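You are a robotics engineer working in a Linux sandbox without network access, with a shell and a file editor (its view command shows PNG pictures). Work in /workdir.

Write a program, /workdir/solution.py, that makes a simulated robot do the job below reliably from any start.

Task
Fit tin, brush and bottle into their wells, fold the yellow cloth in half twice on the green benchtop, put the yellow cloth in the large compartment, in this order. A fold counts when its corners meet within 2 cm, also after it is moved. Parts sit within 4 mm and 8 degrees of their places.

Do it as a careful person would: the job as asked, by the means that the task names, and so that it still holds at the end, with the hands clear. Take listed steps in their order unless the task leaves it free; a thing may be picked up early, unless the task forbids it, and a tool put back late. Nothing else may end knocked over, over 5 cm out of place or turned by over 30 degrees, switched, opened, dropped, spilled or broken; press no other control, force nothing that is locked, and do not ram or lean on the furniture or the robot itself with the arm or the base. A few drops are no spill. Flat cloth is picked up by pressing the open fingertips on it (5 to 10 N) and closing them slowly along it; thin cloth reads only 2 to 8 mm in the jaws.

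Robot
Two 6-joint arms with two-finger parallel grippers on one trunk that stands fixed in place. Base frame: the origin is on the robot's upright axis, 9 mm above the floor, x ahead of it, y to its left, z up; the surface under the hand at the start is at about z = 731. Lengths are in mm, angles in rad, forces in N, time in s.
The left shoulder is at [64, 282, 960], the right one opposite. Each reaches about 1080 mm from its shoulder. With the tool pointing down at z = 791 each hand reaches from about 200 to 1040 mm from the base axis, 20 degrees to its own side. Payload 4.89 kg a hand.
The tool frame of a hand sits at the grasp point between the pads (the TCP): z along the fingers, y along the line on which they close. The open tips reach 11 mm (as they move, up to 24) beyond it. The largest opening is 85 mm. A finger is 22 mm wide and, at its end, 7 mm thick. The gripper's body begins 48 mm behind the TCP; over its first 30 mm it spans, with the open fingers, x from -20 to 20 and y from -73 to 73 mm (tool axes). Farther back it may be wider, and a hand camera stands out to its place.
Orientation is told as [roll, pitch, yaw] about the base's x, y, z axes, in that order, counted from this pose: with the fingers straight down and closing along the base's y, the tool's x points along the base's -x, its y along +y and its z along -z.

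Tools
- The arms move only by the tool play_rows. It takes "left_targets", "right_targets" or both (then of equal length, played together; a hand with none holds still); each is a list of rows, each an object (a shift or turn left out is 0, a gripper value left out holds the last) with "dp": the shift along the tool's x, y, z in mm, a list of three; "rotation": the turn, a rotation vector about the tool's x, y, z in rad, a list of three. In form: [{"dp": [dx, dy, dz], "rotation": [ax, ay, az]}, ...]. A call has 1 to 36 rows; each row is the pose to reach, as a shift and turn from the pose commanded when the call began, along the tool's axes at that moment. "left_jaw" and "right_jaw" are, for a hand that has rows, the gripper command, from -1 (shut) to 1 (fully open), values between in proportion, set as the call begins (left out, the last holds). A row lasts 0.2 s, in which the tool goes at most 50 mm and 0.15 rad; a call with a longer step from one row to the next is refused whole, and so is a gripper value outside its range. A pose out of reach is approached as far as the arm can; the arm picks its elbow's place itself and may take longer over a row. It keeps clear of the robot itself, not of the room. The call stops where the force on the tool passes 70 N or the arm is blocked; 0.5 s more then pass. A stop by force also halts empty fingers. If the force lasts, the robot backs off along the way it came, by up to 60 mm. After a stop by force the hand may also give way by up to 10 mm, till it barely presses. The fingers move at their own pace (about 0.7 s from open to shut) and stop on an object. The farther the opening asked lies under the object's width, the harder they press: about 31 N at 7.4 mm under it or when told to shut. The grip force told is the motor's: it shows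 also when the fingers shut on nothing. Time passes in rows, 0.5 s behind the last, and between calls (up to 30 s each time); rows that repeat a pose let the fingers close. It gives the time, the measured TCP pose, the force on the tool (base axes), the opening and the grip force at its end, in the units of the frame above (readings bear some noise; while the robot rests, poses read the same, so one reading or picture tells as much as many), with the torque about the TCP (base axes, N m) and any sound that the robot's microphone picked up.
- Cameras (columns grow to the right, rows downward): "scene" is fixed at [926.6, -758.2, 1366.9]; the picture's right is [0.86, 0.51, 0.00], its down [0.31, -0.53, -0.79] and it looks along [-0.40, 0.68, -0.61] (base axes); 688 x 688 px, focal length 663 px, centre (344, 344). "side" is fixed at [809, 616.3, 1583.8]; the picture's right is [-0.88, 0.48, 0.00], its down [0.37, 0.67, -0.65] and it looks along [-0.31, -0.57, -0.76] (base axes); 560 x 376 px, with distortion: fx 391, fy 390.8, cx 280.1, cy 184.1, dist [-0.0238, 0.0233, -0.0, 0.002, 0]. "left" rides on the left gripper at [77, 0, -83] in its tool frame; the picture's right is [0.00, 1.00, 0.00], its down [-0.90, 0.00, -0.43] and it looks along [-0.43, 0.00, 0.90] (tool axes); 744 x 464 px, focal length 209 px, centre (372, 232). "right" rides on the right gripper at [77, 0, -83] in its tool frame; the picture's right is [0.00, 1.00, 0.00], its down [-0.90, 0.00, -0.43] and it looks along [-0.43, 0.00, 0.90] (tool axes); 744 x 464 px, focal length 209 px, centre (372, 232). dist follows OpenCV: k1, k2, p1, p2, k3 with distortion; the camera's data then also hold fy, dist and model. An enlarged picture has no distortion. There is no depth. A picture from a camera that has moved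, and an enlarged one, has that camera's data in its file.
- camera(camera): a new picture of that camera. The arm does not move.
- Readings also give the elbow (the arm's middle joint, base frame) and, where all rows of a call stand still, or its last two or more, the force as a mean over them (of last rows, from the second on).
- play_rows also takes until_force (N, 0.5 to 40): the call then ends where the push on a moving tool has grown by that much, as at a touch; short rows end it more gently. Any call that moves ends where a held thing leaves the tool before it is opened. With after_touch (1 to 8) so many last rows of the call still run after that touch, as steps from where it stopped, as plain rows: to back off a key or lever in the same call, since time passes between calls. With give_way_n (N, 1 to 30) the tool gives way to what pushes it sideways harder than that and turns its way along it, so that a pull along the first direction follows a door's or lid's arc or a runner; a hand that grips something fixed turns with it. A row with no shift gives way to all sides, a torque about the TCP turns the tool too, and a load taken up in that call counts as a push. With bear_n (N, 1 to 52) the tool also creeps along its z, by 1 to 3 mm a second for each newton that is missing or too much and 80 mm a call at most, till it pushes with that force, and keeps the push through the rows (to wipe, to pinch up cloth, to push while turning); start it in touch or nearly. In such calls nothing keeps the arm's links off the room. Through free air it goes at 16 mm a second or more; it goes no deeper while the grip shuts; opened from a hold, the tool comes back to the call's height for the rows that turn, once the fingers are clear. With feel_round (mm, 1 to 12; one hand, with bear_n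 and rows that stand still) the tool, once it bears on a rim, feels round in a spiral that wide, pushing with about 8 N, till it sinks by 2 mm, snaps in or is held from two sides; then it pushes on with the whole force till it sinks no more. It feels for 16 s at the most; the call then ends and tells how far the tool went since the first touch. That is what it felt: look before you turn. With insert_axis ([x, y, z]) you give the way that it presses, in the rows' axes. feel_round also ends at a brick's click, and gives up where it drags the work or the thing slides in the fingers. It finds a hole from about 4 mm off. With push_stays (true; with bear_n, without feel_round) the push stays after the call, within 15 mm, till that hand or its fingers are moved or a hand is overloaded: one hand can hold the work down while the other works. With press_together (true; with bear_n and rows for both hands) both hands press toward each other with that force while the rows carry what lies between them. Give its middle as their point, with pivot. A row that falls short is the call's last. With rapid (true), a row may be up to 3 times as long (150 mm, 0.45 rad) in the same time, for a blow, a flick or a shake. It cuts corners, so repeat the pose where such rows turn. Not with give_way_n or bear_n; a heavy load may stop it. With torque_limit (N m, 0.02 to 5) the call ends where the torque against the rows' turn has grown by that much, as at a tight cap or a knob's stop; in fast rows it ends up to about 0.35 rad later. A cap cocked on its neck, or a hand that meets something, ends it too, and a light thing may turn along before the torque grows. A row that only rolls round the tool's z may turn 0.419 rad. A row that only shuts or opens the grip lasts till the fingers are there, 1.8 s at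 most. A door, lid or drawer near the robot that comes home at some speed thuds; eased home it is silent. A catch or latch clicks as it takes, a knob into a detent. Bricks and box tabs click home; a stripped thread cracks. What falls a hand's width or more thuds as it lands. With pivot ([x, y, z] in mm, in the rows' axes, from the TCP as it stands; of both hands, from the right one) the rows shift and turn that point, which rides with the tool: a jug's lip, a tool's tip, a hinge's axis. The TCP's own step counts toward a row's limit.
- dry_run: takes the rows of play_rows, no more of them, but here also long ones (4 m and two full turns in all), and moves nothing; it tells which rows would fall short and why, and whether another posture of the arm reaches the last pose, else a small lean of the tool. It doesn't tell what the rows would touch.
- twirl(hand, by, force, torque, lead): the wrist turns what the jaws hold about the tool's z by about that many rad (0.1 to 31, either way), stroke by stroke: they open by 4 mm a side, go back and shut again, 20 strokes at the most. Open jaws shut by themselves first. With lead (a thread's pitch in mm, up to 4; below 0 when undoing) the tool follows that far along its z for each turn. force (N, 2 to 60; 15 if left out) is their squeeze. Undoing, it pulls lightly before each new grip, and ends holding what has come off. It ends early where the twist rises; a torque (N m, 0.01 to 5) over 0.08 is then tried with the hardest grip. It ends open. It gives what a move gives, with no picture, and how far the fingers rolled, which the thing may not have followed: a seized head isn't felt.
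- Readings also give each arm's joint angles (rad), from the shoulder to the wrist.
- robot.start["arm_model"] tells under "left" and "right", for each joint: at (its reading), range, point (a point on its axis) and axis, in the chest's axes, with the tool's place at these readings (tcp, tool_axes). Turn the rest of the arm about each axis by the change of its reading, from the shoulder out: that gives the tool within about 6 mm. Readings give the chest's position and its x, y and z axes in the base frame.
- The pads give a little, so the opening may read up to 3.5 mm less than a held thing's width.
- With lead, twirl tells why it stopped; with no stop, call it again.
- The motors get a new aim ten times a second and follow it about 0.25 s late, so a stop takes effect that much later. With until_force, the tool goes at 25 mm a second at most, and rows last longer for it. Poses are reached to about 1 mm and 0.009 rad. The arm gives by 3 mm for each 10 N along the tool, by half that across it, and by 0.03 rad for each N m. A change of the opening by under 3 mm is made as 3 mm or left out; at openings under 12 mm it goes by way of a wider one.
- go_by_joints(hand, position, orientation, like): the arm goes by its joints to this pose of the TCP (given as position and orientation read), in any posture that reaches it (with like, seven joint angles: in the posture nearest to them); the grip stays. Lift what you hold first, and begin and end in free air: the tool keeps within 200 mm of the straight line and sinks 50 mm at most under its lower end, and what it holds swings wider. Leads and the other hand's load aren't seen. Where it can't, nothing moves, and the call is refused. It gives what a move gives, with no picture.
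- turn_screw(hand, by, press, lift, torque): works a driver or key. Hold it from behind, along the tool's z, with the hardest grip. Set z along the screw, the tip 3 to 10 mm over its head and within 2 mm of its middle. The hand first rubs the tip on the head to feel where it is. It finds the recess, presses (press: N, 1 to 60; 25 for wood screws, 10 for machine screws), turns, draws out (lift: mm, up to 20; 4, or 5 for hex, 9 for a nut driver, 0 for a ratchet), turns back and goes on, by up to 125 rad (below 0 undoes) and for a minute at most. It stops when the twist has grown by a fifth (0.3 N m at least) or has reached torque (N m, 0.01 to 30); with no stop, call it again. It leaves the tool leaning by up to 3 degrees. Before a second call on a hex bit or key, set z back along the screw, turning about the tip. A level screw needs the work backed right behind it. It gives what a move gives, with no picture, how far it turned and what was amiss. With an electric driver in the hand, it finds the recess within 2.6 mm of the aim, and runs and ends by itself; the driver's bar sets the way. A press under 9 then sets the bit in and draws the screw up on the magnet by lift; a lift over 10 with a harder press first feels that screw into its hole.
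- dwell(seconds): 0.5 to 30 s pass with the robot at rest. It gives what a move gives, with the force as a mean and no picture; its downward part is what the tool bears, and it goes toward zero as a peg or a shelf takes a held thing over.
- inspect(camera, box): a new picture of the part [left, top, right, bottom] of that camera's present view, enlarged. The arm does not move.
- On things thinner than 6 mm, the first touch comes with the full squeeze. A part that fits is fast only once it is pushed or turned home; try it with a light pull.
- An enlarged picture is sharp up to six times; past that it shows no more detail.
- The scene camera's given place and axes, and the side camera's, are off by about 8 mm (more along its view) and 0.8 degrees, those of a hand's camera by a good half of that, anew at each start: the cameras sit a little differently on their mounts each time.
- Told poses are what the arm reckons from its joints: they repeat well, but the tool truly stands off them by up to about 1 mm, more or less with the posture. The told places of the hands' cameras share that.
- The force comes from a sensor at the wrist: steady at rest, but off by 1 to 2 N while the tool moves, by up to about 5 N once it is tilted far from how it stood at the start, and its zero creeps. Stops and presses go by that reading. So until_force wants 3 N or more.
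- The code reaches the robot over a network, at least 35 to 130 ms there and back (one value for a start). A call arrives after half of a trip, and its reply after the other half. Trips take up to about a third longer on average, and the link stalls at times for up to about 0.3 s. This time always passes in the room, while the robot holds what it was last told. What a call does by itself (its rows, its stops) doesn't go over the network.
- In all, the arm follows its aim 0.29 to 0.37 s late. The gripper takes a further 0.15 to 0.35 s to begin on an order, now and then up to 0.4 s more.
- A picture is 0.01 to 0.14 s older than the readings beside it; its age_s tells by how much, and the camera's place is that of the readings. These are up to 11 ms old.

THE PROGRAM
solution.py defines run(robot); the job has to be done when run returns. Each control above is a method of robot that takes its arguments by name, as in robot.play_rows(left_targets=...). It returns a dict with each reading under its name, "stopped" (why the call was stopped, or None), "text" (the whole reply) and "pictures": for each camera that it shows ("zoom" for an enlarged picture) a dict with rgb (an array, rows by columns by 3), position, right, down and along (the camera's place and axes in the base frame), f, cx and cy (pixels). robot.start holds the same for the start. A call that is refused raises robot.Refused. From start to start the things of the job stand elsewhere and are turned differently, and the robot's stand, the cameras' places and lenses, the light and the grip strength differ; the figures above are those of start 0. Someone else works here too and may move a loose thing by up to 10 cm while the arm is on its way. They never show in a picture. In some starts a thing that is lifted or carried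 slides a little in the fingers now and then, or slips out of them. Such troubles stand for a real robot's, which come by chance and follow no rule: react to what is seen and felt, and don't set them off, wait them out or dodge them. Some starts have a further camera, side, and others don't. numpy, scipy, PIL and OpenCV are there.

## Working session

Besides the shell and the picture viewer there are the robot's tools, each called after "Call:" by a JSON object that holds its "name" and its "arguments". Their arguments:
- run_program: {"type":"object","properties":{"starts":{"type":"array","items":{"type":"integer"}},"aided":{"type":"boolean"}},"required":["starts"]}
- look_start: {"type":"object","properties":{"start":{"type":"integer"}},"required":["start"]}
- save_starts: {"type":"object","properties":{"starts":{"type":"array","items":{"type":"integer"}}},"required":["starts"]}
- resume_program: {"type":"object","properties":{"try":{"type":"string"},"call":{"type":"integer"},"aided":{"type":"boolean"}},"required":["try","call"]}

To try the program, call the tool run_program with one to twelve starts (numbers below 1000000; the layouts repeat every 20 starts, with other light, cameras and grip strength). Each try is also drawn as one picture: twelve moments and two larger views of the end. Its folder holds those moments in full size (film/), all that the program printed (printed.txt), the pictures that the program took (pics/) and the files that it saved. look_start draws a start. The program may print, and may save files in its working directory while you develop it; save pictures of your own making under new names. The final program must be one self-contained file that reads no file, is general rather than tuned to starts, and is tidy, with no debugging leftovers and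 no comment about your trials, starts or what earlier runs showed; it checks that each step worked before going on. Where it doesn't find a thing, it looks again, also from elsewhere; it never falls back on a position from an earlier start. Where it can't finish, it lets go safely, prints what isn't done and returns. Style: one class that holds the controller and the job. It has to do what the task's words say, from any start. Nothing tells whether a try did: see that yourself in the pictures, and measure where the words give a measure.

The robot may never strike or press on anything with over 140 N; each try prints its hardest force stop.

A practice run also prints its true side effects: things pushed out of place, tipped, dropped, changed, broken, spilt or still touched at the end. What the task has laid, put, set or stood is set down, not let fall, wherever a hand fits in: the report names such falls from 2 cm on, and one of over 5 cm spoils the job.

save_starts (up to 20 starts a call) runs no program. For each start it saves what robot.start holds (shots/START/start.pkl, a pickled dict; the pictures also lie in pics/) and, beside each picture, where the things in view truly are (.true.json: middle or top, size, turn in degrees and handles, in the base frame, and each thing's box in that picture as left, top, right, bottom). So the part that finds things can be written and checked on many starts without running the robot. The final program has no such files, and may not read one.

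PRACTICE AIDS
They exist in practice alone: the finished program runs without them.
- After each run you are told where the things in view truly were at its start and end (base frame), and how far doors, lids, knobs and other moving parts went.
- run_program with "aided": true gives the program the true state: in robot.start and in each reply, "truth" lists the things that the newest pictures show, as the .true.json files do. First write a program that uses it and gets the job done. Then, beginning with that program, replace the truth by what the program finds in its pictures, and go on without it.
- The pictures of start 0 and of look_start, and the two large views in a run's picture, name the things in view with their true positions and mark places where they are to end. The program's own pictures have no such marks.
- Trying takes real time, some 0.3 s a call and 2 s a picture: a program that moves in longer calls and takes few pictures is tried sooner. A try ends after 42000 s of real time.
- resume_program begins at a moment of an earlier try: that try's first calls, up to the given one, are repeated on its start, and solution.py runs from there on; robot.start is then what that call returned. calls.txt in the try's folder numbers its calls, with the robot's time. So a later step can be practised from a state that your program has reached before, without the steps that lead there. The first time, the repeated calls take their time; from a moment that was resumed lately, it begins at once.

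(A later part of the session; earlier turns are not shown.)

```bash
cd /workdir && ls && wc -l src/*.py dev.py && cat src/00_head.py src/10_motion.py
```

```text
__pycache__
a1.py
a2.py
build.sh
core.py
crop.py
dev.py
exp
mont.py
pics
runs
shots
solution.py
src
start0
t1.py
util.py
view
  113 src/00_head.py
  110 src/10_motion.py
  140 src/20_camera.py
  134 src/30_survey.py
  233 src/40_parts.py
   10 src/90_job.py
   81 dev.py
  821 total
"""Packs a boot-care box: tin, brush and bottle go into their wells, then the yellow cloth is
spread, folded in half twice and laid into the large compartment.

Lengths are in mm, angles in rad. A hand's pose is [x, y, z, yaw, lean_x, lean_y]: the fingers
point down, leaning toward the horizontal vector `lean` by its length. A place on the bench is
[x, y, angle].
"""
import cv2
import numpy as np
from scipy import ndimage
from scipy.optimize import least_squares
from scipy.spatial.transform import Rotation

HANDS = ("left", "right")
SIDE = {"left": 1.0, "right": -1.0}
OTHER = {"left": "right", "right": "left"}
OPEN = 85.0

# The box, measured from the middle of its insert: first toward the insert's outer long side,
# then along the insert toward the tin's well.
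INSERT_HALF = (40.0, 103.0)
BOX_HEIGHT = 30.0
BOX_MIDDLE, BOX_HALF = (-103.0, 0.0), (146.0, 106.0)
COMPARTMENT_MIDDLE = (-143.0, 0.0)
WELL_DEPTH = 10.0

# half: half length and half width of the outline seen from above, which lies at `outline_z`;
# width: across the jaws; tips: height of the fingertips over the part's foot while it is held.
PARTS = {
    "tin": dict(half=(28.0, 28.0), outline_z=24.0, height=25.0, width=56.0, tips=12.5,
                well=68.0, well_half=(29.0, 29.0)),
    "brush": dict(half=(40.0, 17.0), outline_z=25.0, height=28.0, width=34.0, tips=13.0,
                  well=-12.0, well_half=(18.0, 41.0)),
    "bottle": dict(half=(10.0, 10.0), outline_z=65.0, height=66.0, width=30.0, tips=18.0,
                   well=-81.0, well_half=(16.0, 16.0)),
}
HEAP_HEIGHT = 85.0


def vec(*values):
    return np.array(values, float)


def norm(v):
    return np.linalg.norm(v, axis=-1)


def unit(v):
    return np.asarray(v, float) / np.maximum(norm(v), 1e-9)[..., None]


def heading(angle):
    return vec(np.cos(angle), np.sin(angle))


def bearing(v):
    return np.arctan2(v[1], v[0])


def wrap(angle, period=2 * np.pi):
    return (angle + period / 2) % period - period / 2


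def turned(points, angle):
    return np.asarray(points, float) @ np.array([heading(angle), heading(angle + np.pi / 2)])


def placed(points, place):
    return turned(points, place[2]) + place[:2]


def rectangle(half):
    return np.array([(-1, -1), (1, -1), (1, 1), (-1, 1)]) * np.asarray(half, float)


def pose(xy, z, yaw=0.0, lean=(0.0, 0.0)):
    return vec(xy[0], xy[1], z, yaw, lean[0], lean[1])


def at_height(q, z):
    return pose(q, z, q[3], q[4:])


def tool_axes(q):
    turn = Rotation.from_rotvec([q[5], -q[4], 0]) * Rotation.from_rotvec([0, 0, q[3]])
    return turn.as_matrix() @ np.diag([-1.0, 1.0, -1.0])


def tip_length(opening):
    """How far the fingertips reach beyond the grasp point at this opening."""
    return np.interp(opening, [0, 20, 40, 60, 85], [23.8, 24.1, 22.3, 18.8, 10.8])


def depth_inside(polygon, point):
    """Distance of a point from a polygon's rim, negative outside."""
    return cv2.pointPolygonTest(np.float32(polygon), (float(point[0]), float(point[1])), True)


class BootCareJob:
    """The controller and the job. A step that cannot be finished raises RuntimeError."""

    def __init__(self, robot):
        self.robot = robot
        self.reading = robot.start
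        self.mount = {hand: np.zeros(6) for hand in HANDS}
        self.bench_z = 740.0
        self.bench = None
        self.box = None
        self.places = {}
        self.seated = []
        self.heap = None
        self.done = []

    # ------------------------------------------------------------------ arms

    def where(self, hand):
        """The measured pose; its yaw is counted along the wrist's own range of turn."""
        turn = Rotation.from_euler("xyz", self.reading[hand + "_orientation"]).as_matrix()
        lean = unit(-turn[:2, 2]) * np.arccos(np.clip(turn[2, 2], -1, 1))
        ahead = Rotation.from_rotvec([-lean[1], lean[0], 0]).apply(turn[:, 0])
        joints = self.reading[hand + "_joint angles"]
        rough = SIDE[hand] * (joints[6] - joints[0])
        position = self.reading[hand + "_position"]
        return pose(position, position[2], rough + wrap(bearing(ahead) - rough), lean)

    def opening(self, hand):
        return self.reading[hand + "_width"]

    def arm_base(self, hand):
        return vec(*self.robot.start["arm_model"][hand]["point"][0][:2])

    def arm_bearing(self, hand, xy):
        """The direction in which the arm stretches when its wrist stands over xy."""
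        away = xy[:2] - self.arm_base(hand)
        return bearing(away) + SIDE[hand] * np.arcsin(134 / max(norm(away), 135))

    def spare_reach(self, hand, q):
        """How much farther the arm could stretch or fold at this pose."""
        along = tool_axes(q)[:, 2]
        wrist = q[:3] - 242 * along
        angle = self.arm_bearing(hand, wrist)
        wrist = wrist - 100 * unit(np.cross([*heading(angle + np.pi / 2), 0], -along))
        out = (wrist[:2] - self.arm_base(hand)) @ heading(angle)
        stretch = np.hypot(out, wrist[2] - 960)
        return min(805 - stretch, stretch - 220, out - 80)

    def easy_yaw(self, hand, xy, yaw, period=np.pi):
        """Of the yaws that equal `yaw` up to `period`, the one that twists the wrist least."""
        straight = self.arm_bearing(hand, xy)
        return straight + wrap(yaw - straight, period)

    def play(self, paths, jaws=None, **options):
        """Plays lists of poses, one pose a row; tells whether all of them ran."""
        length = max(len(path) for path in paths.values())
        for first in range(0, length, 36):
            call = dict(options)
            for hand, path in paths.items():
                start = self.where(hand)
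                axes = tool_axes(start)
                call[hand + "_targets"] = [
                    dict(dp=(axes.T @ (q[:3] - start[:3])).tolist(),
                         rotation=Rotation.from_matrix(axes.T @ tool_axes(q)).as_rotvec().tolist())
                    for q in path[first:first + 36]]
                if jaws and hand in jaws:
                    call[hand + "_jaw"] = float(np.clip(2 * jaws[hand] / OPEN - 1, -1, 1))
            self.reading = self.robot.play_rows(**call)
            if self.reading["stopped"]:
                return False
        return True

    def move(self, goals, step=40.0, jaws=None, rest=0, **options):
        """Moves the hands in step with each other through their goal poses, `step` mm a row."""
        ways = np.array([np.vstack([self.where(hand), goal]) for hand, goal in goals.items()])
        rows = []
        for start, end in zip(ways.swapaxes(0, 1), ways.swapaxes(0, 1)[1:]):
            change = end - start
            turn = abs(change[:, 3]) + norm(change[:, 4:])
            count = int(np.ceil(max(norm(change[:, :3]).max() / step, turn.max() / 0.13, 1)))
            rows += [start + change * (i + 1) / count for i in range(count)]
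        rows = np.array(rows + rows[-1:] * rest)
        return self.play(dict(zip(goals, rows.swapaxes(0, 1))), jaws, **options)

    def settle(self, hand, goal):
        """Goes to a pose and corrects what is left of the error."""
        for _ in range(4):
            self.move({hand: goal}, step=20, rest=1)
            error = self.where(hand) - goal
            if norm(error[:2]) < 0.25 and abs(error[3:]).max() < 0.005:
                break

    def grip(self, jaws, rows=5, **options):
        self.play({hand: [self.where(hand)] * rows for hand in jaws}, jaws, **options)

    def touch_down(self, hand, lowest, force=4.0, step=4.0):
        """Lowers the hand until it touches something; tells whether it did."""
        return not self.move({hand: at_height(self.where(hand), lowest)}, step, until_force=force)

    def rise(self, hand, height, step=40.0):
        here = self.where(hand)
        if here[2] < self.bench_z + height - 3:
            return self.move({hand: at_height(here, self.bench_z + height)}, step)
        return True

    def rest_pose(self, hand):
        outward = SIDE[hand] * 0.7
        xy = self.arm_base(hand) + 450 * heading(outward)
        return pose(xy, self.bench_z + 280, self.arm_bearing(hand, xy))

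    def way_to(self, hand, goal):
        """Poses that lead an empty hand to a goal over everything that stands on the bench."""
        here, safe = self.where(hand), self.bench_z + 130
        if norm(goal[:2] - here[:2]) < 12:
            return [here, here, goal]
        return [at_height(here, max(here[2], safe)), at_height(goal, max(goal[2], safe)), goal]

    def travel(self, hand, goal, opening=None, rest=0):
        """Takes an empty hand to a pose, while the other arm withdraws to its side."""
        other = OTHER[hand]
        if norm((self.where(other) - self.rest_pose(other))[:3]) > 30:
            self.move({other: self.way_to(other, self.rest_pose(other))}, step=48)
        jaws = None if opening is None else {hand: opening}
        return self.move({hand: self.way_to(hand, goal)}, step=48, jaws=jaws, rest=rest)
```

```bash
cd /workdir && cat src/20_camera.py src/30_survey.py
```

```text
    # --------------------------------------------------------------- cameras

    @staticmethod
    def remounted(view, mount):
        """The view with its camera shifted and turned by `mount`, in the camera's own axes."""
        return dict(view, position=view["position"] + view["axes"] @ mount[:3],
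                    axes=view["axes"] @ Rotation.from_rotvec(mount[3:]).as_matrix())

    def calibrated(self, view):
        return self.remounted(dict(view, **view["told"]), self.mount[view["hand"]])

    @staticmethod
    def project(view, xy, z):
        points = np.concatenate([xy, np.broadcast_to(z, xy.shape[:-1])[..., None]], -1)
        seen = (points - view["position"]) @ view["axes"]
        return view["centre"] + view["f"] * seen[..., :2] / np.maximum(seen[..., 2:], 1.0)

    @staticmethod
    def on_plane(view, pixels, z):
        rays = (pixels - view["centre"]) / view["f"] @ view["axes"][:, :2].T + view["axes"][:, 2]
        drop = np.asarray(z - view["position"][2])[..., None]
        return view["position"][:2] + rays[..., :2] * drop / rays[..., 2:]

    @staticmethod
    def balanced(rgb):
        """The picture scaled so that the bench, its greenest large area, reads (1, 1, 1)."""
        image = cv2.GaussianBlur(np.float32(rgb), (0, 0), 0.7) + 6
        colours = cv2.resize(image, None, fx=0.2, fy=0.2, interpolation=cv2.INTER_AREA).reshape(-1, 3)
        colours = colours[colours[:, 1] > 0.45 * np.percentile(colours[:, 1], 85)]
        tint = np.log(colours[:, ::2] / colours[:, 1:2])
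        bench = tint[:, 0] <= np.percentile(tint[:, 0], 15)
        for _ in range(3):
            distance = norm(tint - np.median(tint[bench], axis=0))
            bench = distance <= max(0.05, np.percentile(distance, 2))
        return image / np.median(colours[bench], axis=0)

    def look(self, hand, area=None, z=None):
        """A picture from a hand's camera, enlarged to the points `area` at height z if given."""
        if area is None:
            picture = self.robot.camera(camera=hand)["pictures"][hand]
        else:
            whole, here = self.robot.start["pictures"][hand], self.where(hand)
            size = vec(*whole["rgb"].shape[1::-1])
            axes = tool_axes(here)
            camera = dict(position=here[:3] + axes @ vec(77, 0, -83), f=whole["f"], centre=size / 2,
                          axes=axes @ np.array([[0, -0.902, -0.432], [1, 0, 0], [0, -0.432, 0.902]]))
            pixels = self.project(self.remounted(camera, self.mount[hand]), area, z)
            low = np.clip(pixels.min(axis=0) - 3, 0, size - 40)
            high = np.clip(pixels.max(axis=0) + 3, low + 40, size)
            picture = self.robot.inspect(camera=hand, box=[int(v) for v in (*low, *high)])["pictures"]["zoom"]
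        told = dict(position=vec(*picture["position"]),
                    axes=np.array([picture["right"], picture["down"], picture["along"]], float).T)
        return self.calibrated(dict(hand=hand, told=told, f=picture["f"], image=self.balanced(picture["rgb"]),
                                    centre=vec(picture["cx"], picture["cy"]) - 0.5))

    def vantage(self, hand, xy, height, yaw=None, spare=25.0):
        """A pose whose camera looks at xy from `height` over the bench, or from as near as it gets."""
        yaw = self.arm_bearing(hand, xy) if yaw is None else yaw
        ahead, homeward = heading(yaw), unit(self.arm_base(hand) + vec(450, 0) - xy)
        for shortfall in np.arange(0, 900, 10):
            eye = xy + shortfall * homeward
            q = pose(eye, self.bench_z + height, yaw, ahead * 0.9 * np.arctan2((xy - eye) @ ahead, height))
            q[:3] -= tool_axes(q) @ vec(77, 0, -83)
            if self.spare_reach(hand, q) > spare:
                break
        return q

    def plan_view(self, view, middle, half, z, cell):
        """The picture laid onto a level plane: its colours, and the point that each cell stands for."""
        xs, ys = (np.arange(m - h, m + h + cell / 2, cell) for m, h in zip(middle, np.broadcast_to(half, 2)))
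        points = np.dstack(np.meshgrid(xs, ys, indexing="ij"))
        pixels = np.float32(self.project(view, points, z))
        blur = 0.4 * cell * view["f"] / norm(view["position"] - [*middle, z])
        image = cv2.GaussianBlur(view["image"], (0, 0), blur) if blur > 0.6 else view["image"]
        colours = cv2.remap(image, pixels[..., 0], pixels[..., 1], cv2.INTER_LINEAR, borderValue=(0.01,) * 3)
        return colours, points

    @staticmethod
    def tints(colours):
        """Masks for the bench's green and for the colours of the things on it."""
        red, green, blue = np.moveaxis(np.log(colours), -1, 0)
        a, b = red - green, blue - green
        hue = np.degrees(np.arctan2(b - 0.12, a - 0.16))
        lit = colours.max(axis=-1) > 0.25
        warm = lit & (a - b > 0.2) & (a > 0.1)
        return dict(bench=(abs(a) < 0.075) & (abs(b) < 0.12) & (green > -0.9), warm=warm,
                    red=warm & (hue > -36) & (a > 0.33), blue=lit & (b - a > 0.33),
                    dark=colours.max(axis=-1) < 0.62, yellowness=-b)

    @staticmethod
    def blobs(mask, points, least):
        """The outlines of a mask's patches of at least `least` square mm, largest first."""
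        contours = cv2.findContours(np.uint8(mask), cv2.RETR_EXTERNAL, cv2.CHAIN_APPROX_NONE)[0]
        outlines = [np.float32(points[c[:, 0, 1], c[:, 0, 0]]) for c in contours]
        return sorted((o for o in outlines if cv2.contourArea(o) >= least), key=cv2.contourArea, reverse=True)

    @staticmethod
    def outline(half, middle=(0.0, 0.0), inward=False):
        """Points and normals [x, y, nx, ny] along a circle, or a rectangle if the halves differ."""
        if half[0] == half[1]:
            normals = np.array([heading(a) for a in np.linspace(0, 2 * np.pi, 40, endpoint=False)])
            points = normals * half[0]
        else:
            corners = rectangle(half)
            sides = np.roll(corners, -1, axis=0) - corners
            shares = np.linspace(0.2, 0.8, 14) if min(half) < 30 else np.linspace(0.05, 0.95, 24)
            points = (corners[:, None] + sides[:, None] * shares[:, None]).reshape(-1, 2)
            normals = np.repeat(unit(turned(sides, -np.pi / 2)), len(shares), axis=0)
        return np.hstack([points + middle, -normals if inward else normals])

    def find_edges(self, view, image, outline, place, z, span):
        """The pixels where `image` falls most steeply along the normals of a placed outline."""
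        points, normals = placed(outline[:, :2], place), turned(outline[:, 2:], place[2])
        steps = np.linspace(-span, span, 61)
        pixels = self.project(view, points[:, None] + steps[:, None] * normals[:, None], np.reshape(z, (-1, 1)))
        profile = ndimage.map_coordinates(image, [pixels[..., 1], pixels[..., 0]], order=1, mode="nearest")
        fall = -ndimage.gaussian_filter1d(profile, 2.0, axis=1, order=1, mode="nearest")
        near_peak = abs(np.arange(len(steps)) - fall.argmax(axis=1)[:, None]) <= 9
        weight = np.maximum(fall - 0.6 * fall.max(axis=1, keepdims=True), 0) * near_peak + 1e-9
        offsets = weight @ steps / weight.sum(axis=1)
        return self.project(view, points + offsets[:, None] * normals, z)

    def edge_errors(self, view, edges, outline, place, z):
        gaps = self.on_plane(view, edges, z) - placed(outline[:, :2], place)
        return (gaps * turned(outline[:, 2:], place[2])).sum(axis=1)

    def fit_outline(self, view, image, outline, place, z, spans):
        """Fits a level outline to a picture's edges. Gives its place, the height that its size
        speaks for, the edges, and the share of them that lie on it."""
        guess = vec(*place, z)
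        for span in spans:
            edges = self.find_edges(view, image, outline, guess[:3], guess[3], span)
            start = guess

            def errors(x):
                return np.append(self.edge_errors(view, edges, outline, x[:3], x[3]), 0.01 * (x - start))

            guess = least_squares(errors, start, loss="cauchy", f_scale=span / 6, x_scale=[1, 1, 0.02, 3]).x
        return guess[:3], guess[3], edges, np.mean(abs(errors(guess)[:-4]) < 0.6)

    # ---------------------------------------------------- bench and box

    def survey(self):
        """Finds the bench, its height and the box, and calibrates both hand cameras on the box."""
        lookouts = {hand: pose((500, SIDE[hand] * 260), self.bench_z + 330, 0.0, (0.15, 0)) for hand in HANDS}
        self.move(lookouts, jaws={hand: OPEN for hand in HANDS}, rest=1)
        views = [self.look(hand) for hand in HANDS]
        self.map_bench(views)
        self.feel_bench(views)
        self.map_bench(views)
        self.box = self.search("the box", self.spot_box, views, "right")
        for hand in ("right", "left"):
            if not any(self.calibrate(hand) for _ in range(3)):
                raise RuntimeError(f"the {hand} camera could not be calibrated")
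        views = [self.calibrated(view) for view in views]
        self.map_bench(views)
        for view in views[::-1]:
            self.note_things(view)

    def bare_bench(self, views):
        plans = [self.plan_view(view, (750, 0), (550, 1000), self.bench_z, 4.0) for view in views]
        bare = np.any([self.tints(colours)["bench"] for colours, _ in plans], axis=0)
        return ndimage.binary_opening(bare, iterations=2), plans[0][1]

    def map_bench(self, views):
        patches = self.blobs(*self.bare_bench(views), least=150000)
        if not patches:
            raise RuntimeError("the green benchtop was not found")
        self.bench = cv2.convexHull(patches[0])[:, 0]

    def feel_bench(self, views):
        """Finds the bench's height by touching it in its widest bare area."""
        bare, points = self.bare_bench(views)
        room = ndimage.distance_transform_edt(bare) * (norm(points - self.arm_base("right")) < 820)
        spot = points[np.unravel_index(room.argmax(), room.shape)]
        self.travel("right", pose(spot, self.bench_z + 100, self.arm_bearing("right", spot)), opening=0)
        if not self.touch_down("right", self.bench_z - 20, step=5):
            raise RuntimeError("the benchtop was not felt")
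        self.bench_z = self.where("right")[2] - tip_length(self.opening("right"))
        self.rise("right", 130)

    def search(self, name, spot, views=(), first="left"):
        """What `spot` finds in the given views or, failing that, in new ones from all over the bench."""
        for view in views:
            found = spot(view)
            if found is not None:
                return found
        for x, y, yaw in ((560, 200, 0), (760, 200, 0), (560, 480, 0), (420, 150, 0), (700, 0, 1.2), (700, 400, -1.2)):
            for hand in (first, OTHER[first]):
                self.travel(hand, self.vantage(hand, vec(x, SIDE[hand] * y), 400, yaw), OPEN, rest=1)
                found = spot(self.look(hand))
                if found is not None:
                    return found
        raise RuntimeError(f"{name} was not found")

    def spot_box(self, view):
        """The rough place of the insert: a pale warm rectangle with the dark compartment beside it."""
        z = self.bench_z + BOX_HEIGHT
        colours, points = self.plan_view(view, (700, 0), (450, 900), z, 2.0)
        tints = self.tints(colours)
        for patch in self.blobs(tints["warm"] & ~tints["dark"], points, least=7000):
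            corners = cv2.boxPoints(cv2.minAreaRect(patch))
            short, long = sorted((corners[1] - corners[0], corners[2] - corners[1]), key=norm)
            if not (62 < norm(short) < 105 and 175 < norm(long) < 240):
                continue
            for angle in (bearing(short), bearing(-short)):
                place = vec(*corners.mean(axis=0), angle)
                floor = self.plan_view(view, placed((-120, 0), place), 40, z, 4.0)[0]
                if self.tints(floor)["dark"].mean() > 0.6 and not self.tints(floor)["bench"].mean() > 0.2:
                    return place
        return None

    def insert_outline(self):
        wells = [self.outline(part["well_half"], (0, part["well"]), inward=True)
                 for name, part in PARTS.items() if name not in self.seated]
        return np.vstack([self.outline(INSERT_HALF)] + wells)

    def look_at_insert(self, hand):
        area = placed(rectangle(np.add(INSERT_HALF, 25)), self.box)
        return self.look(hand, area, self.bench_z + BOX_HEIGHT)

    def fit_insert(self, view, rough):
        image = view["image"][..., 0]
        place, z, _, _ = self.fit_outline(view, image, self.outline(INSERT_HALF), rough,
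                                          self.bench_z + BOX_HEIGHT, (14, 6))
        return self.fit_outline(view, image, self.insert_outline(), place, z, (3, 2))

    def calibrate(self, hand):
        """Finds how the camera sits on the hand from views of the insert with the wrist turned."""
        views = []
        for twist, height in ((-1.5, 250), (0.0, 330), (1.5, 250), (0.0, 190)):
            yaw = self.arm_bearing(hand, self.box) + twist
            near = hand == "right"
            self.travel(hand, self.vantage(hand, self.box[:2], height + (0 if near else 90), yaw,
                                           spare=25 if near else 70), OPEN, rest=2)
            views.append(self.look_at_insert(hand))
        z, outline = self.bench_z + BOX_HEIGHT, self.insert_outline()
        start = guess = np.append(np.zeros(6), self.box)
        box_trust = vec(0.01, 0.01, 1.0) if hand == "right" else vec(3.0, 3.0, 300.0)
        trust = np.concatenate([[0.6] * 3, [300.0] * 3, box_trust])
        for _ in range(2):
            edges = [self.fit_insert(self.calibrated(view), guess[6:])[2] for view in views]

            def errors(x):
                return np.concatenate([self.edge_errors(self.remounted(dict(view, **view["told"]), x[:6]),
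                                                        found, outline, x[6:], z)
                                       for view, found in zip(views, edges)])

            def weighed(x):
                misses = errors(x)
                return np.append(misses / np.sqrt(np.hypot(1, misses / 0.4)), trust * (x - start) * 0.3)

            guess = least_squares(weighed, guess, x_scale=[1, 1, 1, 0.005, 0.005, 0.005, 1, 1, 0.01]).x
            self.mount[hand] = guess[:6]
        if np.median(abs(errors(guess)).reshape(len(views), -1), axis=1).max() > 0.8:
            self.mount[hand] = np.zeros(6)
            self.box = self.search("the box", self.spot_box, [self.look(hand)], "right")
            return False
        if hand == "right":
            self.box = guess[6:]
        return True

    def measure_box(self, yaw=None):
        """Measures the box afresh from above its insert, and gives that view."""
        for _ in range(4):
            self.travel("right", self.vantage("right", self.box[:2], 215, yaw), rest=2)
            view = self.look_at_insert("right")
            place, z, _, share = self.fit_insert(view, self.box)
            if share > 0.55 and abs(z - self.bench_z - BOX_HEIGHT) < 4:
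                self.box = place
                return view
            self.box = self.search("the box", self.spot_box, [self.look("right")], "right")
        raise RuntimeError("the box could not be measured")
```

```bash
cd /workdir && cat src/40_parts.py src/90_job.py dev.py build.sh
```

```text
    # ----------------------------------------------------------------- parts

    def box_outline(self, margin=0.0):
        return placed(rectangle(np.add(BOX_HALF, margin)) + BOX_MIDDLE, self.box)

    def well(self, name):
        return vec(*placed((0, PARTS[name]["well"]), self.box), self.box[2] + np.pi / 2)

    @staticmethod
    def region(polygon, points):
        """The mask of a plan view's cells that lie within a polygon."""
        cells = (polygon - points[0, 0]) / (points[1, 1] - points[0, 0])
        return cv2.fillPoly(np.zeros(points.shape[:2], np.uint8), [np.int32(np.round(cells[:, ::-1]))], 1) > 0

    def cloth_mask(self, colours, points):
        """The cells that are about as yellow as the yellowest large patch on the bench."""
        tints = self.tints(colours)
        cell = points[1, 0, 0] - points[0, 0, 0]
        warm = tints["warm"] & ~tints["red"] & self.region(self.bench, points)
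        levels = np.sort(tints["yellowness"][warm & ~tints["dark"]])[::-1]
        count = int(5000 / cell ** 2)
        return warm & (tints["yellowness"] > max(0.72 * levels[count], 0.3)) if len(levels) > count else warm & False

    def spot_part(self, name, view):
        """The rough place of a part in a view, by its colour and shape."""
        part, cell = PARTS[name], 2.0
        colours, points = self.plan_view(view, (700, 0), (450, 900), self.bench_z + part["outline_z"], cell)
        tints = self.tints(colours)
        if name == "brush":
            mask = tints["warm"] & ~tints["red"] & ~self.cloth_mask(colours, points)
            mask &= ~self.region(placed(rectangle(np.add(INSERT_HALF, 8)), self.box), points)
        else:
            mask = tints["red" if name == "tin" else "blue"]
        allowed = self.region(self.bench, points)
        offsets = np.dstack(np.mgrid[-28:29, -28:29]) * cell
        best, found = 0.45, None
        for angle in np.arange(0, np.pi, np.pi / 18) if name == "brush" else (0.0,):
            beyond = (abs(turned(offsets, -angle)) - part["half"]).max(axis=-1) if name == "brush" \
                else norm(offsets) - part["half"][0]
            inner, ring = beyond < -1, (beyond > 3) & (beyond < 12)
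            score = cv2.filter2D(np.float32(mask), -1, inner / inner.sum() - 0.9 * ring / ring.sum()) * allowed
            if score.max() > best:
                best, found = score.max(), vec(*points[np.unravel_index(score.argmax(), score.shape)], angle)
        return found

    def note_things(self, view):
        """Notes where the loose parts and the crumpled cloth lie, to keep clear of them."""
        for name in PARTS:
            found = None if name in self.seated else self.spot_part(name, view)
            if found is not None:
                self.places[name] = found
        colours, points = self.plan_view(view, (700, 0), (450, 900), self.bench_z + 15, 2.0)
        patches = self.blobs(ndimage.binary_opening(self.cloth_mask(colours, points)), points, least=5000)
        if patches:
            self.heap = patches[0][::4]

    def obstacles(self, but):
        """Points [x, y, height] along the rims of everything on the bench but one part."""
        def rim(corners):
            return np.vstack([np.linspace(a, b, 30) for a, b in zip(corners, np.roll(corners, -1, axis=0))])

        rims = [(rim(self.box_outline()), BOX_HEIGHT)]
        if self.heap is not None:
            rims.append((self.heap, HEAP_HEIGHT))
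        for name, part in PARTS.items():
            shape = self.outline((part["half"][0] if name == "brush" else part["width"] / 2, part["width"] / 2))[:, :2]
            if name in self.seated:
                rims.append((placed(shape, self.well(name)), BOX_HEIGHT - WELL_DEPTH + part["height"]))
            elif name != but and name in self.places:
                rims.append((placed(shape, self.places[name]), part["height"]))
        return np.vstack([np.column_stack([points, np.full(len(points), height)]) for points, height in rims])

    def finger_room(self, name, xy, yaw, opening, foot=0.0):
        """The least gap between the hand, about to take a part, and the things around it."""
        things = self.obstacles(name)
        over_tips = things[:, 2] - foot - PARTS[name]["tips"]
        offsets = abs(turned(things[:, :2] - xy, -yaw))
        beyond = offsets - np.column_stack([np.full(len(things), 14.0),
                                            opening / 2 + np.interp(over_tips, [15, 60], [10, 34])])
        return norm(np.maximum(beyond, 0))[over_tips > -3].min(initial=60.0)

    def grasp_yaw(self, hand, name, place):
        if name == "brush":
            return self.easy_yaw(hand, place, place[2])
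        straight = self.arm_bearing(hand, place)
        return straight + max(np.arange(-1.5, 1.6, 0.15), key=lambda twist: min(35, self.finger_room(
            name, place[:2], straight + twist, PARTS[name]["width"] + 16)) - 3 * abs(twist))

    def fit_part(self, name, view, rough, foot):
        """Fits a part's outline in a view from above. Gives its place and the height of its foot."""
        part, image = PARTS[name], view["image"]
        shade = image[..., 2] - image[..., 0] if name == "bottle" else image[..., 0] - image[..., 1]
        place, z, _, share = self.fit_outline(view, shade, self.outline(part["half"]), rough,
                                              self.bench_z + foot + part["outline_z"], (8, 4, 2))
        return (place, z - self.bench_z - part["outline_z"]) if share > 0.6 else None

    def look_down_on(self, hand, name, place, yaw, foot=0.0):
        part = PARTS[name]
        self.travel(hand, self.vantage(hand, place[:2], 215 + foot, yaw, spare=5), part["width"] + 16, rest=2)
        return self.look(hand, rectangle((58, 58)) + place[:2], self.bench_z + foot + part["outline_z"])

    def hand_for(self, xy):
        return "right" if self.spare_reach("right", pose(xy, self.bench_z + 135)) > 25 else "left"

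    def locate(self, name):
        """Measures a standing part from straight above. Gives the hand to take it, and its place."""
        for _ in range(6):
            if name not in self.places:
                self.places[name] = self.search("the " + name, lambda view: self.spot_part(name, view))
            rough = self.places[name]
            hand = self.hand_for(rough)
            view = self.look_down_on(hand, name, rough, self.grasp_yaw(hand, name, rough))
            seen = self.spot_part(name, view)
            fit = None if seen is None else self.fit_part(name, view, seen, 0.0)
            if fit is not None:
                self.places[name] = fit[0]
                if norm((fit[0] - rough)[:2]) < 12:
                    return hand, fit[0]
            else:
                del self.places[name]
                self.rise(hand, 280)
                self.note_things(self.look(hand))
        raise RuntimeError(f"the {name} could not be measured")

    def holds(self, hand, name):
        return abs(self.opening(hand) - PARTS[name]["width"] + 1) < 3.5

    def let_go(self, hand, name):
        self.grip({hand: PARTS[name]["width"] + 10})
        self.move({hand: at_height(self.where(hand), self.where(hand)[2] + 60)}, step=20)

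    def take(self, hand, name, place):
        """Grips a part. Gives its place as seen from the hand, or None if it was missed."""
        part = PARTS[name]
        grasp = pose(place, self.bench_z + part["tips"] + tip_length(part["width"]), self.grasp_yaw(hand, name, place))
        over = at_height(grasp, grasp[2] + part["height"] - part["tips"] + 12)
        self.move({hand: [at_height(over, self.where(hand)[2]), over]})
        self.settle(hand, over)
        if not self.touch_down(hand, grasp[2], force=6, step=5):
            here = self.where(hand)
            self.grip({hand: 0}, rows=6)
            if self.holds(hand, name):
                along = (place[:2] - here[:2]) @ heading(here[3])
                return vec(along, 0, 0)
        self.let_go(hand, name)
        return None

    def clear_height(self, name, start, end):
        """How high a carried part's foot has to be on the way from start to end."""
        things = self.obstacles(name)
        share = np.clip((things[:, :2] - start) @ (end - start) / max(norm(end - start) ** 2, 1), 0, 1)
        distance = norm(things[:, :2] - start - share[:, None] * (end - start))
        sweep = max(PARTS[name]["half"][0] + 22, PARTS[name]["width"] / 2 + 30)
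        below = np.interp(distance, [sweep, sweep + 1, 110, 111], [0, 45, 70, 500])
        return max((things[:, 2] - below).max(), 0) + 14

    def carry(self, hand, name, goal):
        """Carries a part to over `goal`, a pose at which its foot would stand on the bench."""
        start = self.where(hand)
        routes = [[start, goal]]
        for share in (0.0, 0.3, 0.6, 0.85):
            for aside in (-160, -80, 80, 160):
                via = start + (goal - start) * share
                via[:2] += aside * turned(unit((goal - start)[:2]), np.pi / 2)
                if depth_inside(self.bench, via) > 50 and self.spare_reach(hand, via) > 30:
                    routes.append([start, via, goal])

        def lifted(route):
            stops = np.vstack([route[0]] + [np.linspace(a, b, int(norm((b - a)[:2]) / 40) + 2)[1:]
                                            for a, b in zip(route, route[1:])])
            legs = [self.clear_height(name, a[:2], b[:2]) for a, b in zip(stops, stops[1:])]
            stops[:, 2] = goal[2] + np.maximum(legs[:1] + legs, legs + legs[-1:])
            return stops

        stops = min(map(lifted, routes), key=lambda way: np.sum((way[:, 2] - goal[2] + 10) ** 2))
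        return self.move({hand: stops}, step=30) and self.holds(hand, name)

    def handover_spot(self, name):
        """A bare spot that both hands reach."""
        things = self.obstacles(name)[:, :2]

        def merit(xy):
            reach = min(self.spare_reach(hand, pose(xy, self.bench_z + 135)) for hand in HANDS)
            room = min(norm(things - xy).min(), depth_inside(self.bench, xy), -depth_inside(self.box_outline(), xy))
            return min(reach - 40, room - 60, 70) - 0.02 * norm(xy - self.places[name][:2])

        return max((vec(x, y) for x in range(360, 860, 25) for y in range(-300, 400, 25)), key=merit)

    def hand_over(self, name):
        """Sets the part in the left hand down where the right hand reaches it."""
        spot, here = self.handover_spot(name), self.where("left")
        yaw = self.easy_yaw("left", spot, self.arm_bearing("right", spot)) if name == "brush" else here[3]
        if self.carry("left", name, pose(spot, here[2], yaw)):
            self.touch_down("left", here[2] - 4)
        self.places[name] = vec(*self.where("left")[:2], self.where("left")[3])
        self.let_go("left", name)

    def insert(self, name, in_hand):
        """Brings the part in the right hand to its well and lowers it in."""
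        part, well = PARTS[name], self.well(name)
        yaw = self.easy_yaw("right", well, well[2] if name == "brush" else self.box[2])
        goal = pose(well[:2] - turned(in_hand[:2], yaw), self.where("right")[2], yaw)
        rim, floor = goal[2] + BOX_HEIGHT, goal[2] + BOX_HEIGHT - WELL_DEPTH
        if self.carry("right", name, goal):
            self.settle("right", at_height(goal, rim + 7))
            self.touch_down("right", floor - 4, step=2.5)
            if self.where("right")[2] > floor + 3:
                self.grip({"right": 0}, bear_n=8, feel_round=4)
        self.places[name] = vec(*self.where("right")[:2], self.where("right")[3])
        self.let_go("right", name)

    def sits_in_well(self, name):
        well, foot = self.well(name), BOX_HEIGHT - WELL_DEPTH
        view = self.look_down_on("right", name, well, self.where("right")[3], foot)
        fit = self.fit_part(name, view, well, foot)
        return fit is not None and norm((fit[0] - well)[:2]) < 2.5 and abs(fit[1] - foot) < 5

    def fit_into_well(self, name):
        for _ in range(8):
            self.measure_box(self.easy_yaw("right", self.box, self.box[2]))
            hand, place = self.locate(name)
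            in_hand = self.take(hand, name, place)
            if in_hand is None:
                continue
            if hand == "left":
                self.hand_over(name)
                continue
            self.insert(name, in_hand)
            if self.sits_in_well(name):
                self.seated.append(name)
                return
        raise RuntimeError(f"the {name} would not go into its well")

    # ------------------------------------------------------------------- job

    def run(self):
        self.survey()
        for name in PARTS:
            self.fit_into_well(name)


def run(robot):
    BootCareJob(robot).run()


# ---------------- development harness (not part of the final program)
import pickle, time, traceback, functools, base64, zlib
np.set_printoptions(precision=2, suppress=True, linewidth=220)
_LOG = open('log.txt', 'w')
def log(*a):
    _LOG.write(' '.join(str(x) for x in a) + '\n'); _LOG.flush()
def brief(x):
    if isinstance(x, dict) and 'image' in x: return f"<view {x.get('n')}>"
    if isinstance(x, dict): return '{' + ', '.join(f'{k}:{brief(v)}' for k, v in x.items()) + '}'
    if isinstance(x, np.ndarray): return str(x).replace('\n', '') if x.size <= 16 else f'<{x.shape}>'
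    if isinstance(x, (tuple, list)): return '(' + ', '.join(brief(v) for v in x[:8]) + ')'
    if isinstance(x, (float, np.floating)): return '%.2f' % x
    if callable(x): return 'fn'
    return str(x)
class Spy:
    def __init__(s, robot):
        s.robot = robot; s.start = robot.start; s.Refused = robot.Refused; s.n = 0; s.truth = {}; s.pic = None; s.note(robot.start)
    def note(s, r):
        for x in r.get('truth') or []: s.truth[x['name']] = x
        if r.get('pictures'): s.pic = list(r['pictures'].values())[0]
    def __getattr__(s, name):
        def call(**kw):
            r = getattr(s.robot, name)(**kw); s.n += 1; s.note(r)
            if r.get('stopped') and 'as much as was asked' not in r['stopped']: log('   STOP', s.n, r['stopped'])
            extra = [l for l in r['text'].split('\n') if 'sound' in l or 'heard' in l or 'short' in l or 'felt' in l]
            if extra: log('   TEXT', s.n, extra)
            return r
        return call
class Dev(BootCareJob):
    depth = 0
    def __init__(s, robot):
        super().__init__(Spy(robot))
    def state(s): return {k: v for k, v in s.__dict__.items() if k not in ('robot', 'reading', 'depth')}
    def mark(s, tag):
        pickle.dump(dict(state=s.state(), call=s.robot.n, start={k: ({c: {a: (b if a != 'rgb' else b.shape) for a, b in p.items()} for c, p in v.items()} if k == 'pictures' else v) for k, v in s.robot.start.items() if k in ('arm_model', 'pictures')}), open(f'mark_{tag}.pk', 'wb')); log('MARK', tag, 'call', s.robot.n)
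    def restore(s, blob):
        d = pickle.loads(zlib.decompress(base64.b64decode(blob))); s.__dict__.update(d['state'])
        st = dict(s.robot.start); st['arm_model'] = d['start']['arm_model']
        st['pictures'] = {c: dict(p, rgb=np.zeros(p['rgb'], np.uint8)) for c, p in d['start']['pictures'].items()}
        s.robot.start = st
        s.reading = s.robot.dwell(seconds=0.5)
    def look(s, hand, *a, **k):
        v = super().look(hand, *a, **k); v['n'] = s.robot.n
        cv2.imwrite(f'v{s.robot.n:03d}.png', s.robot.pic['rgb'][:, :, ::-1])
        pickle.dump(dict(view={k: x for k, x in v.items() if k != 'image'}, truth=dict(s.robot.truth), state=s.state(), where={h: s.where(h) for h in HANDS}, width={h: s.opening(h) for h in HANDS}), open(f'v{s.robot.n:03d}.pkl', 'wb'))
        return v
    def true(s, key):
        for n, t in s.robot.truth.items():
            if key in n: return t
    def tell(s, key):
        t = s.true(key)
        return '' if not t else str({k: t[k] for k in ('centre', 'yaw', 'tilt', 'own_corners', 'lies_open', 'top_z', 'top') if k in t}).replace('.0', '').replace("'", '')
def trace(*names):
    for name in names:
        def make(name, f):
            @functools.wraps(f)
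            def g(s, *a, **k):
                s.depth += 1
                try: r = f(s, *a, **k)
                finally: s.depth -= 1
                key = next((x for x in a if isinstance(x, str) and x in PARTS), None)
                log(' ' * s.depth + f"[{s.robot.n} {s.reading['time']:.0f}s] {name}({', '.join(brief(x) for x in a)}) -> {brief(r)}", s.tell(key) if key else '')
                return r
            return g
        setattr(Dev, name, make(name, getattr(Dev, name)))
def guarded(f):
    def run(robot):
        s = Dev(robot); t = time.time()
        try: f(s)
        except Exception: log(traceback.format_exc()); print(traceback.format_exc()[-400:])
        log('END', s.reading['time'], 'real', time.time() - t, 'cpu', time.process_time())
    return run
def cheat(s):
    t = s.true('benchtop'); s.bench_z = t['top'][2]; a = np.radians(t['yaw'] + 90)
    s.bench = placed(rectangle((345, 610)), vec(*t['top'][:2], a))
    s.box = vec(*(vec(*s.true('care box')['centre'][:2]) + 103 * heading(a)), a)
    s.T = vec(*t['top'][:2], a)
def tplace(s, name):
    t = s.true(name); return vec(*t['centre'][:2], np.radians(t['yaw']))
#!/bin/bash
# usage: build.sh [experiment.py [mark.pk ...]]
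cd /workdir; cat src/*.py > core.py
if [ -z "$1" ]; then cp core.py solution.py; exit; fi
cat core.py dev.py > solution.py
if [ -n "$2" ]; then python3 -c "
import sys,zlib,base64
print('BLOB =', repr(base64.b64encode(zlib.compress(open(sys.argv[1],'rb').read())).decode()))" $2 >> solution.py; fi
cat $1 >> solution.py; python3 -m py_compile solution.py
```

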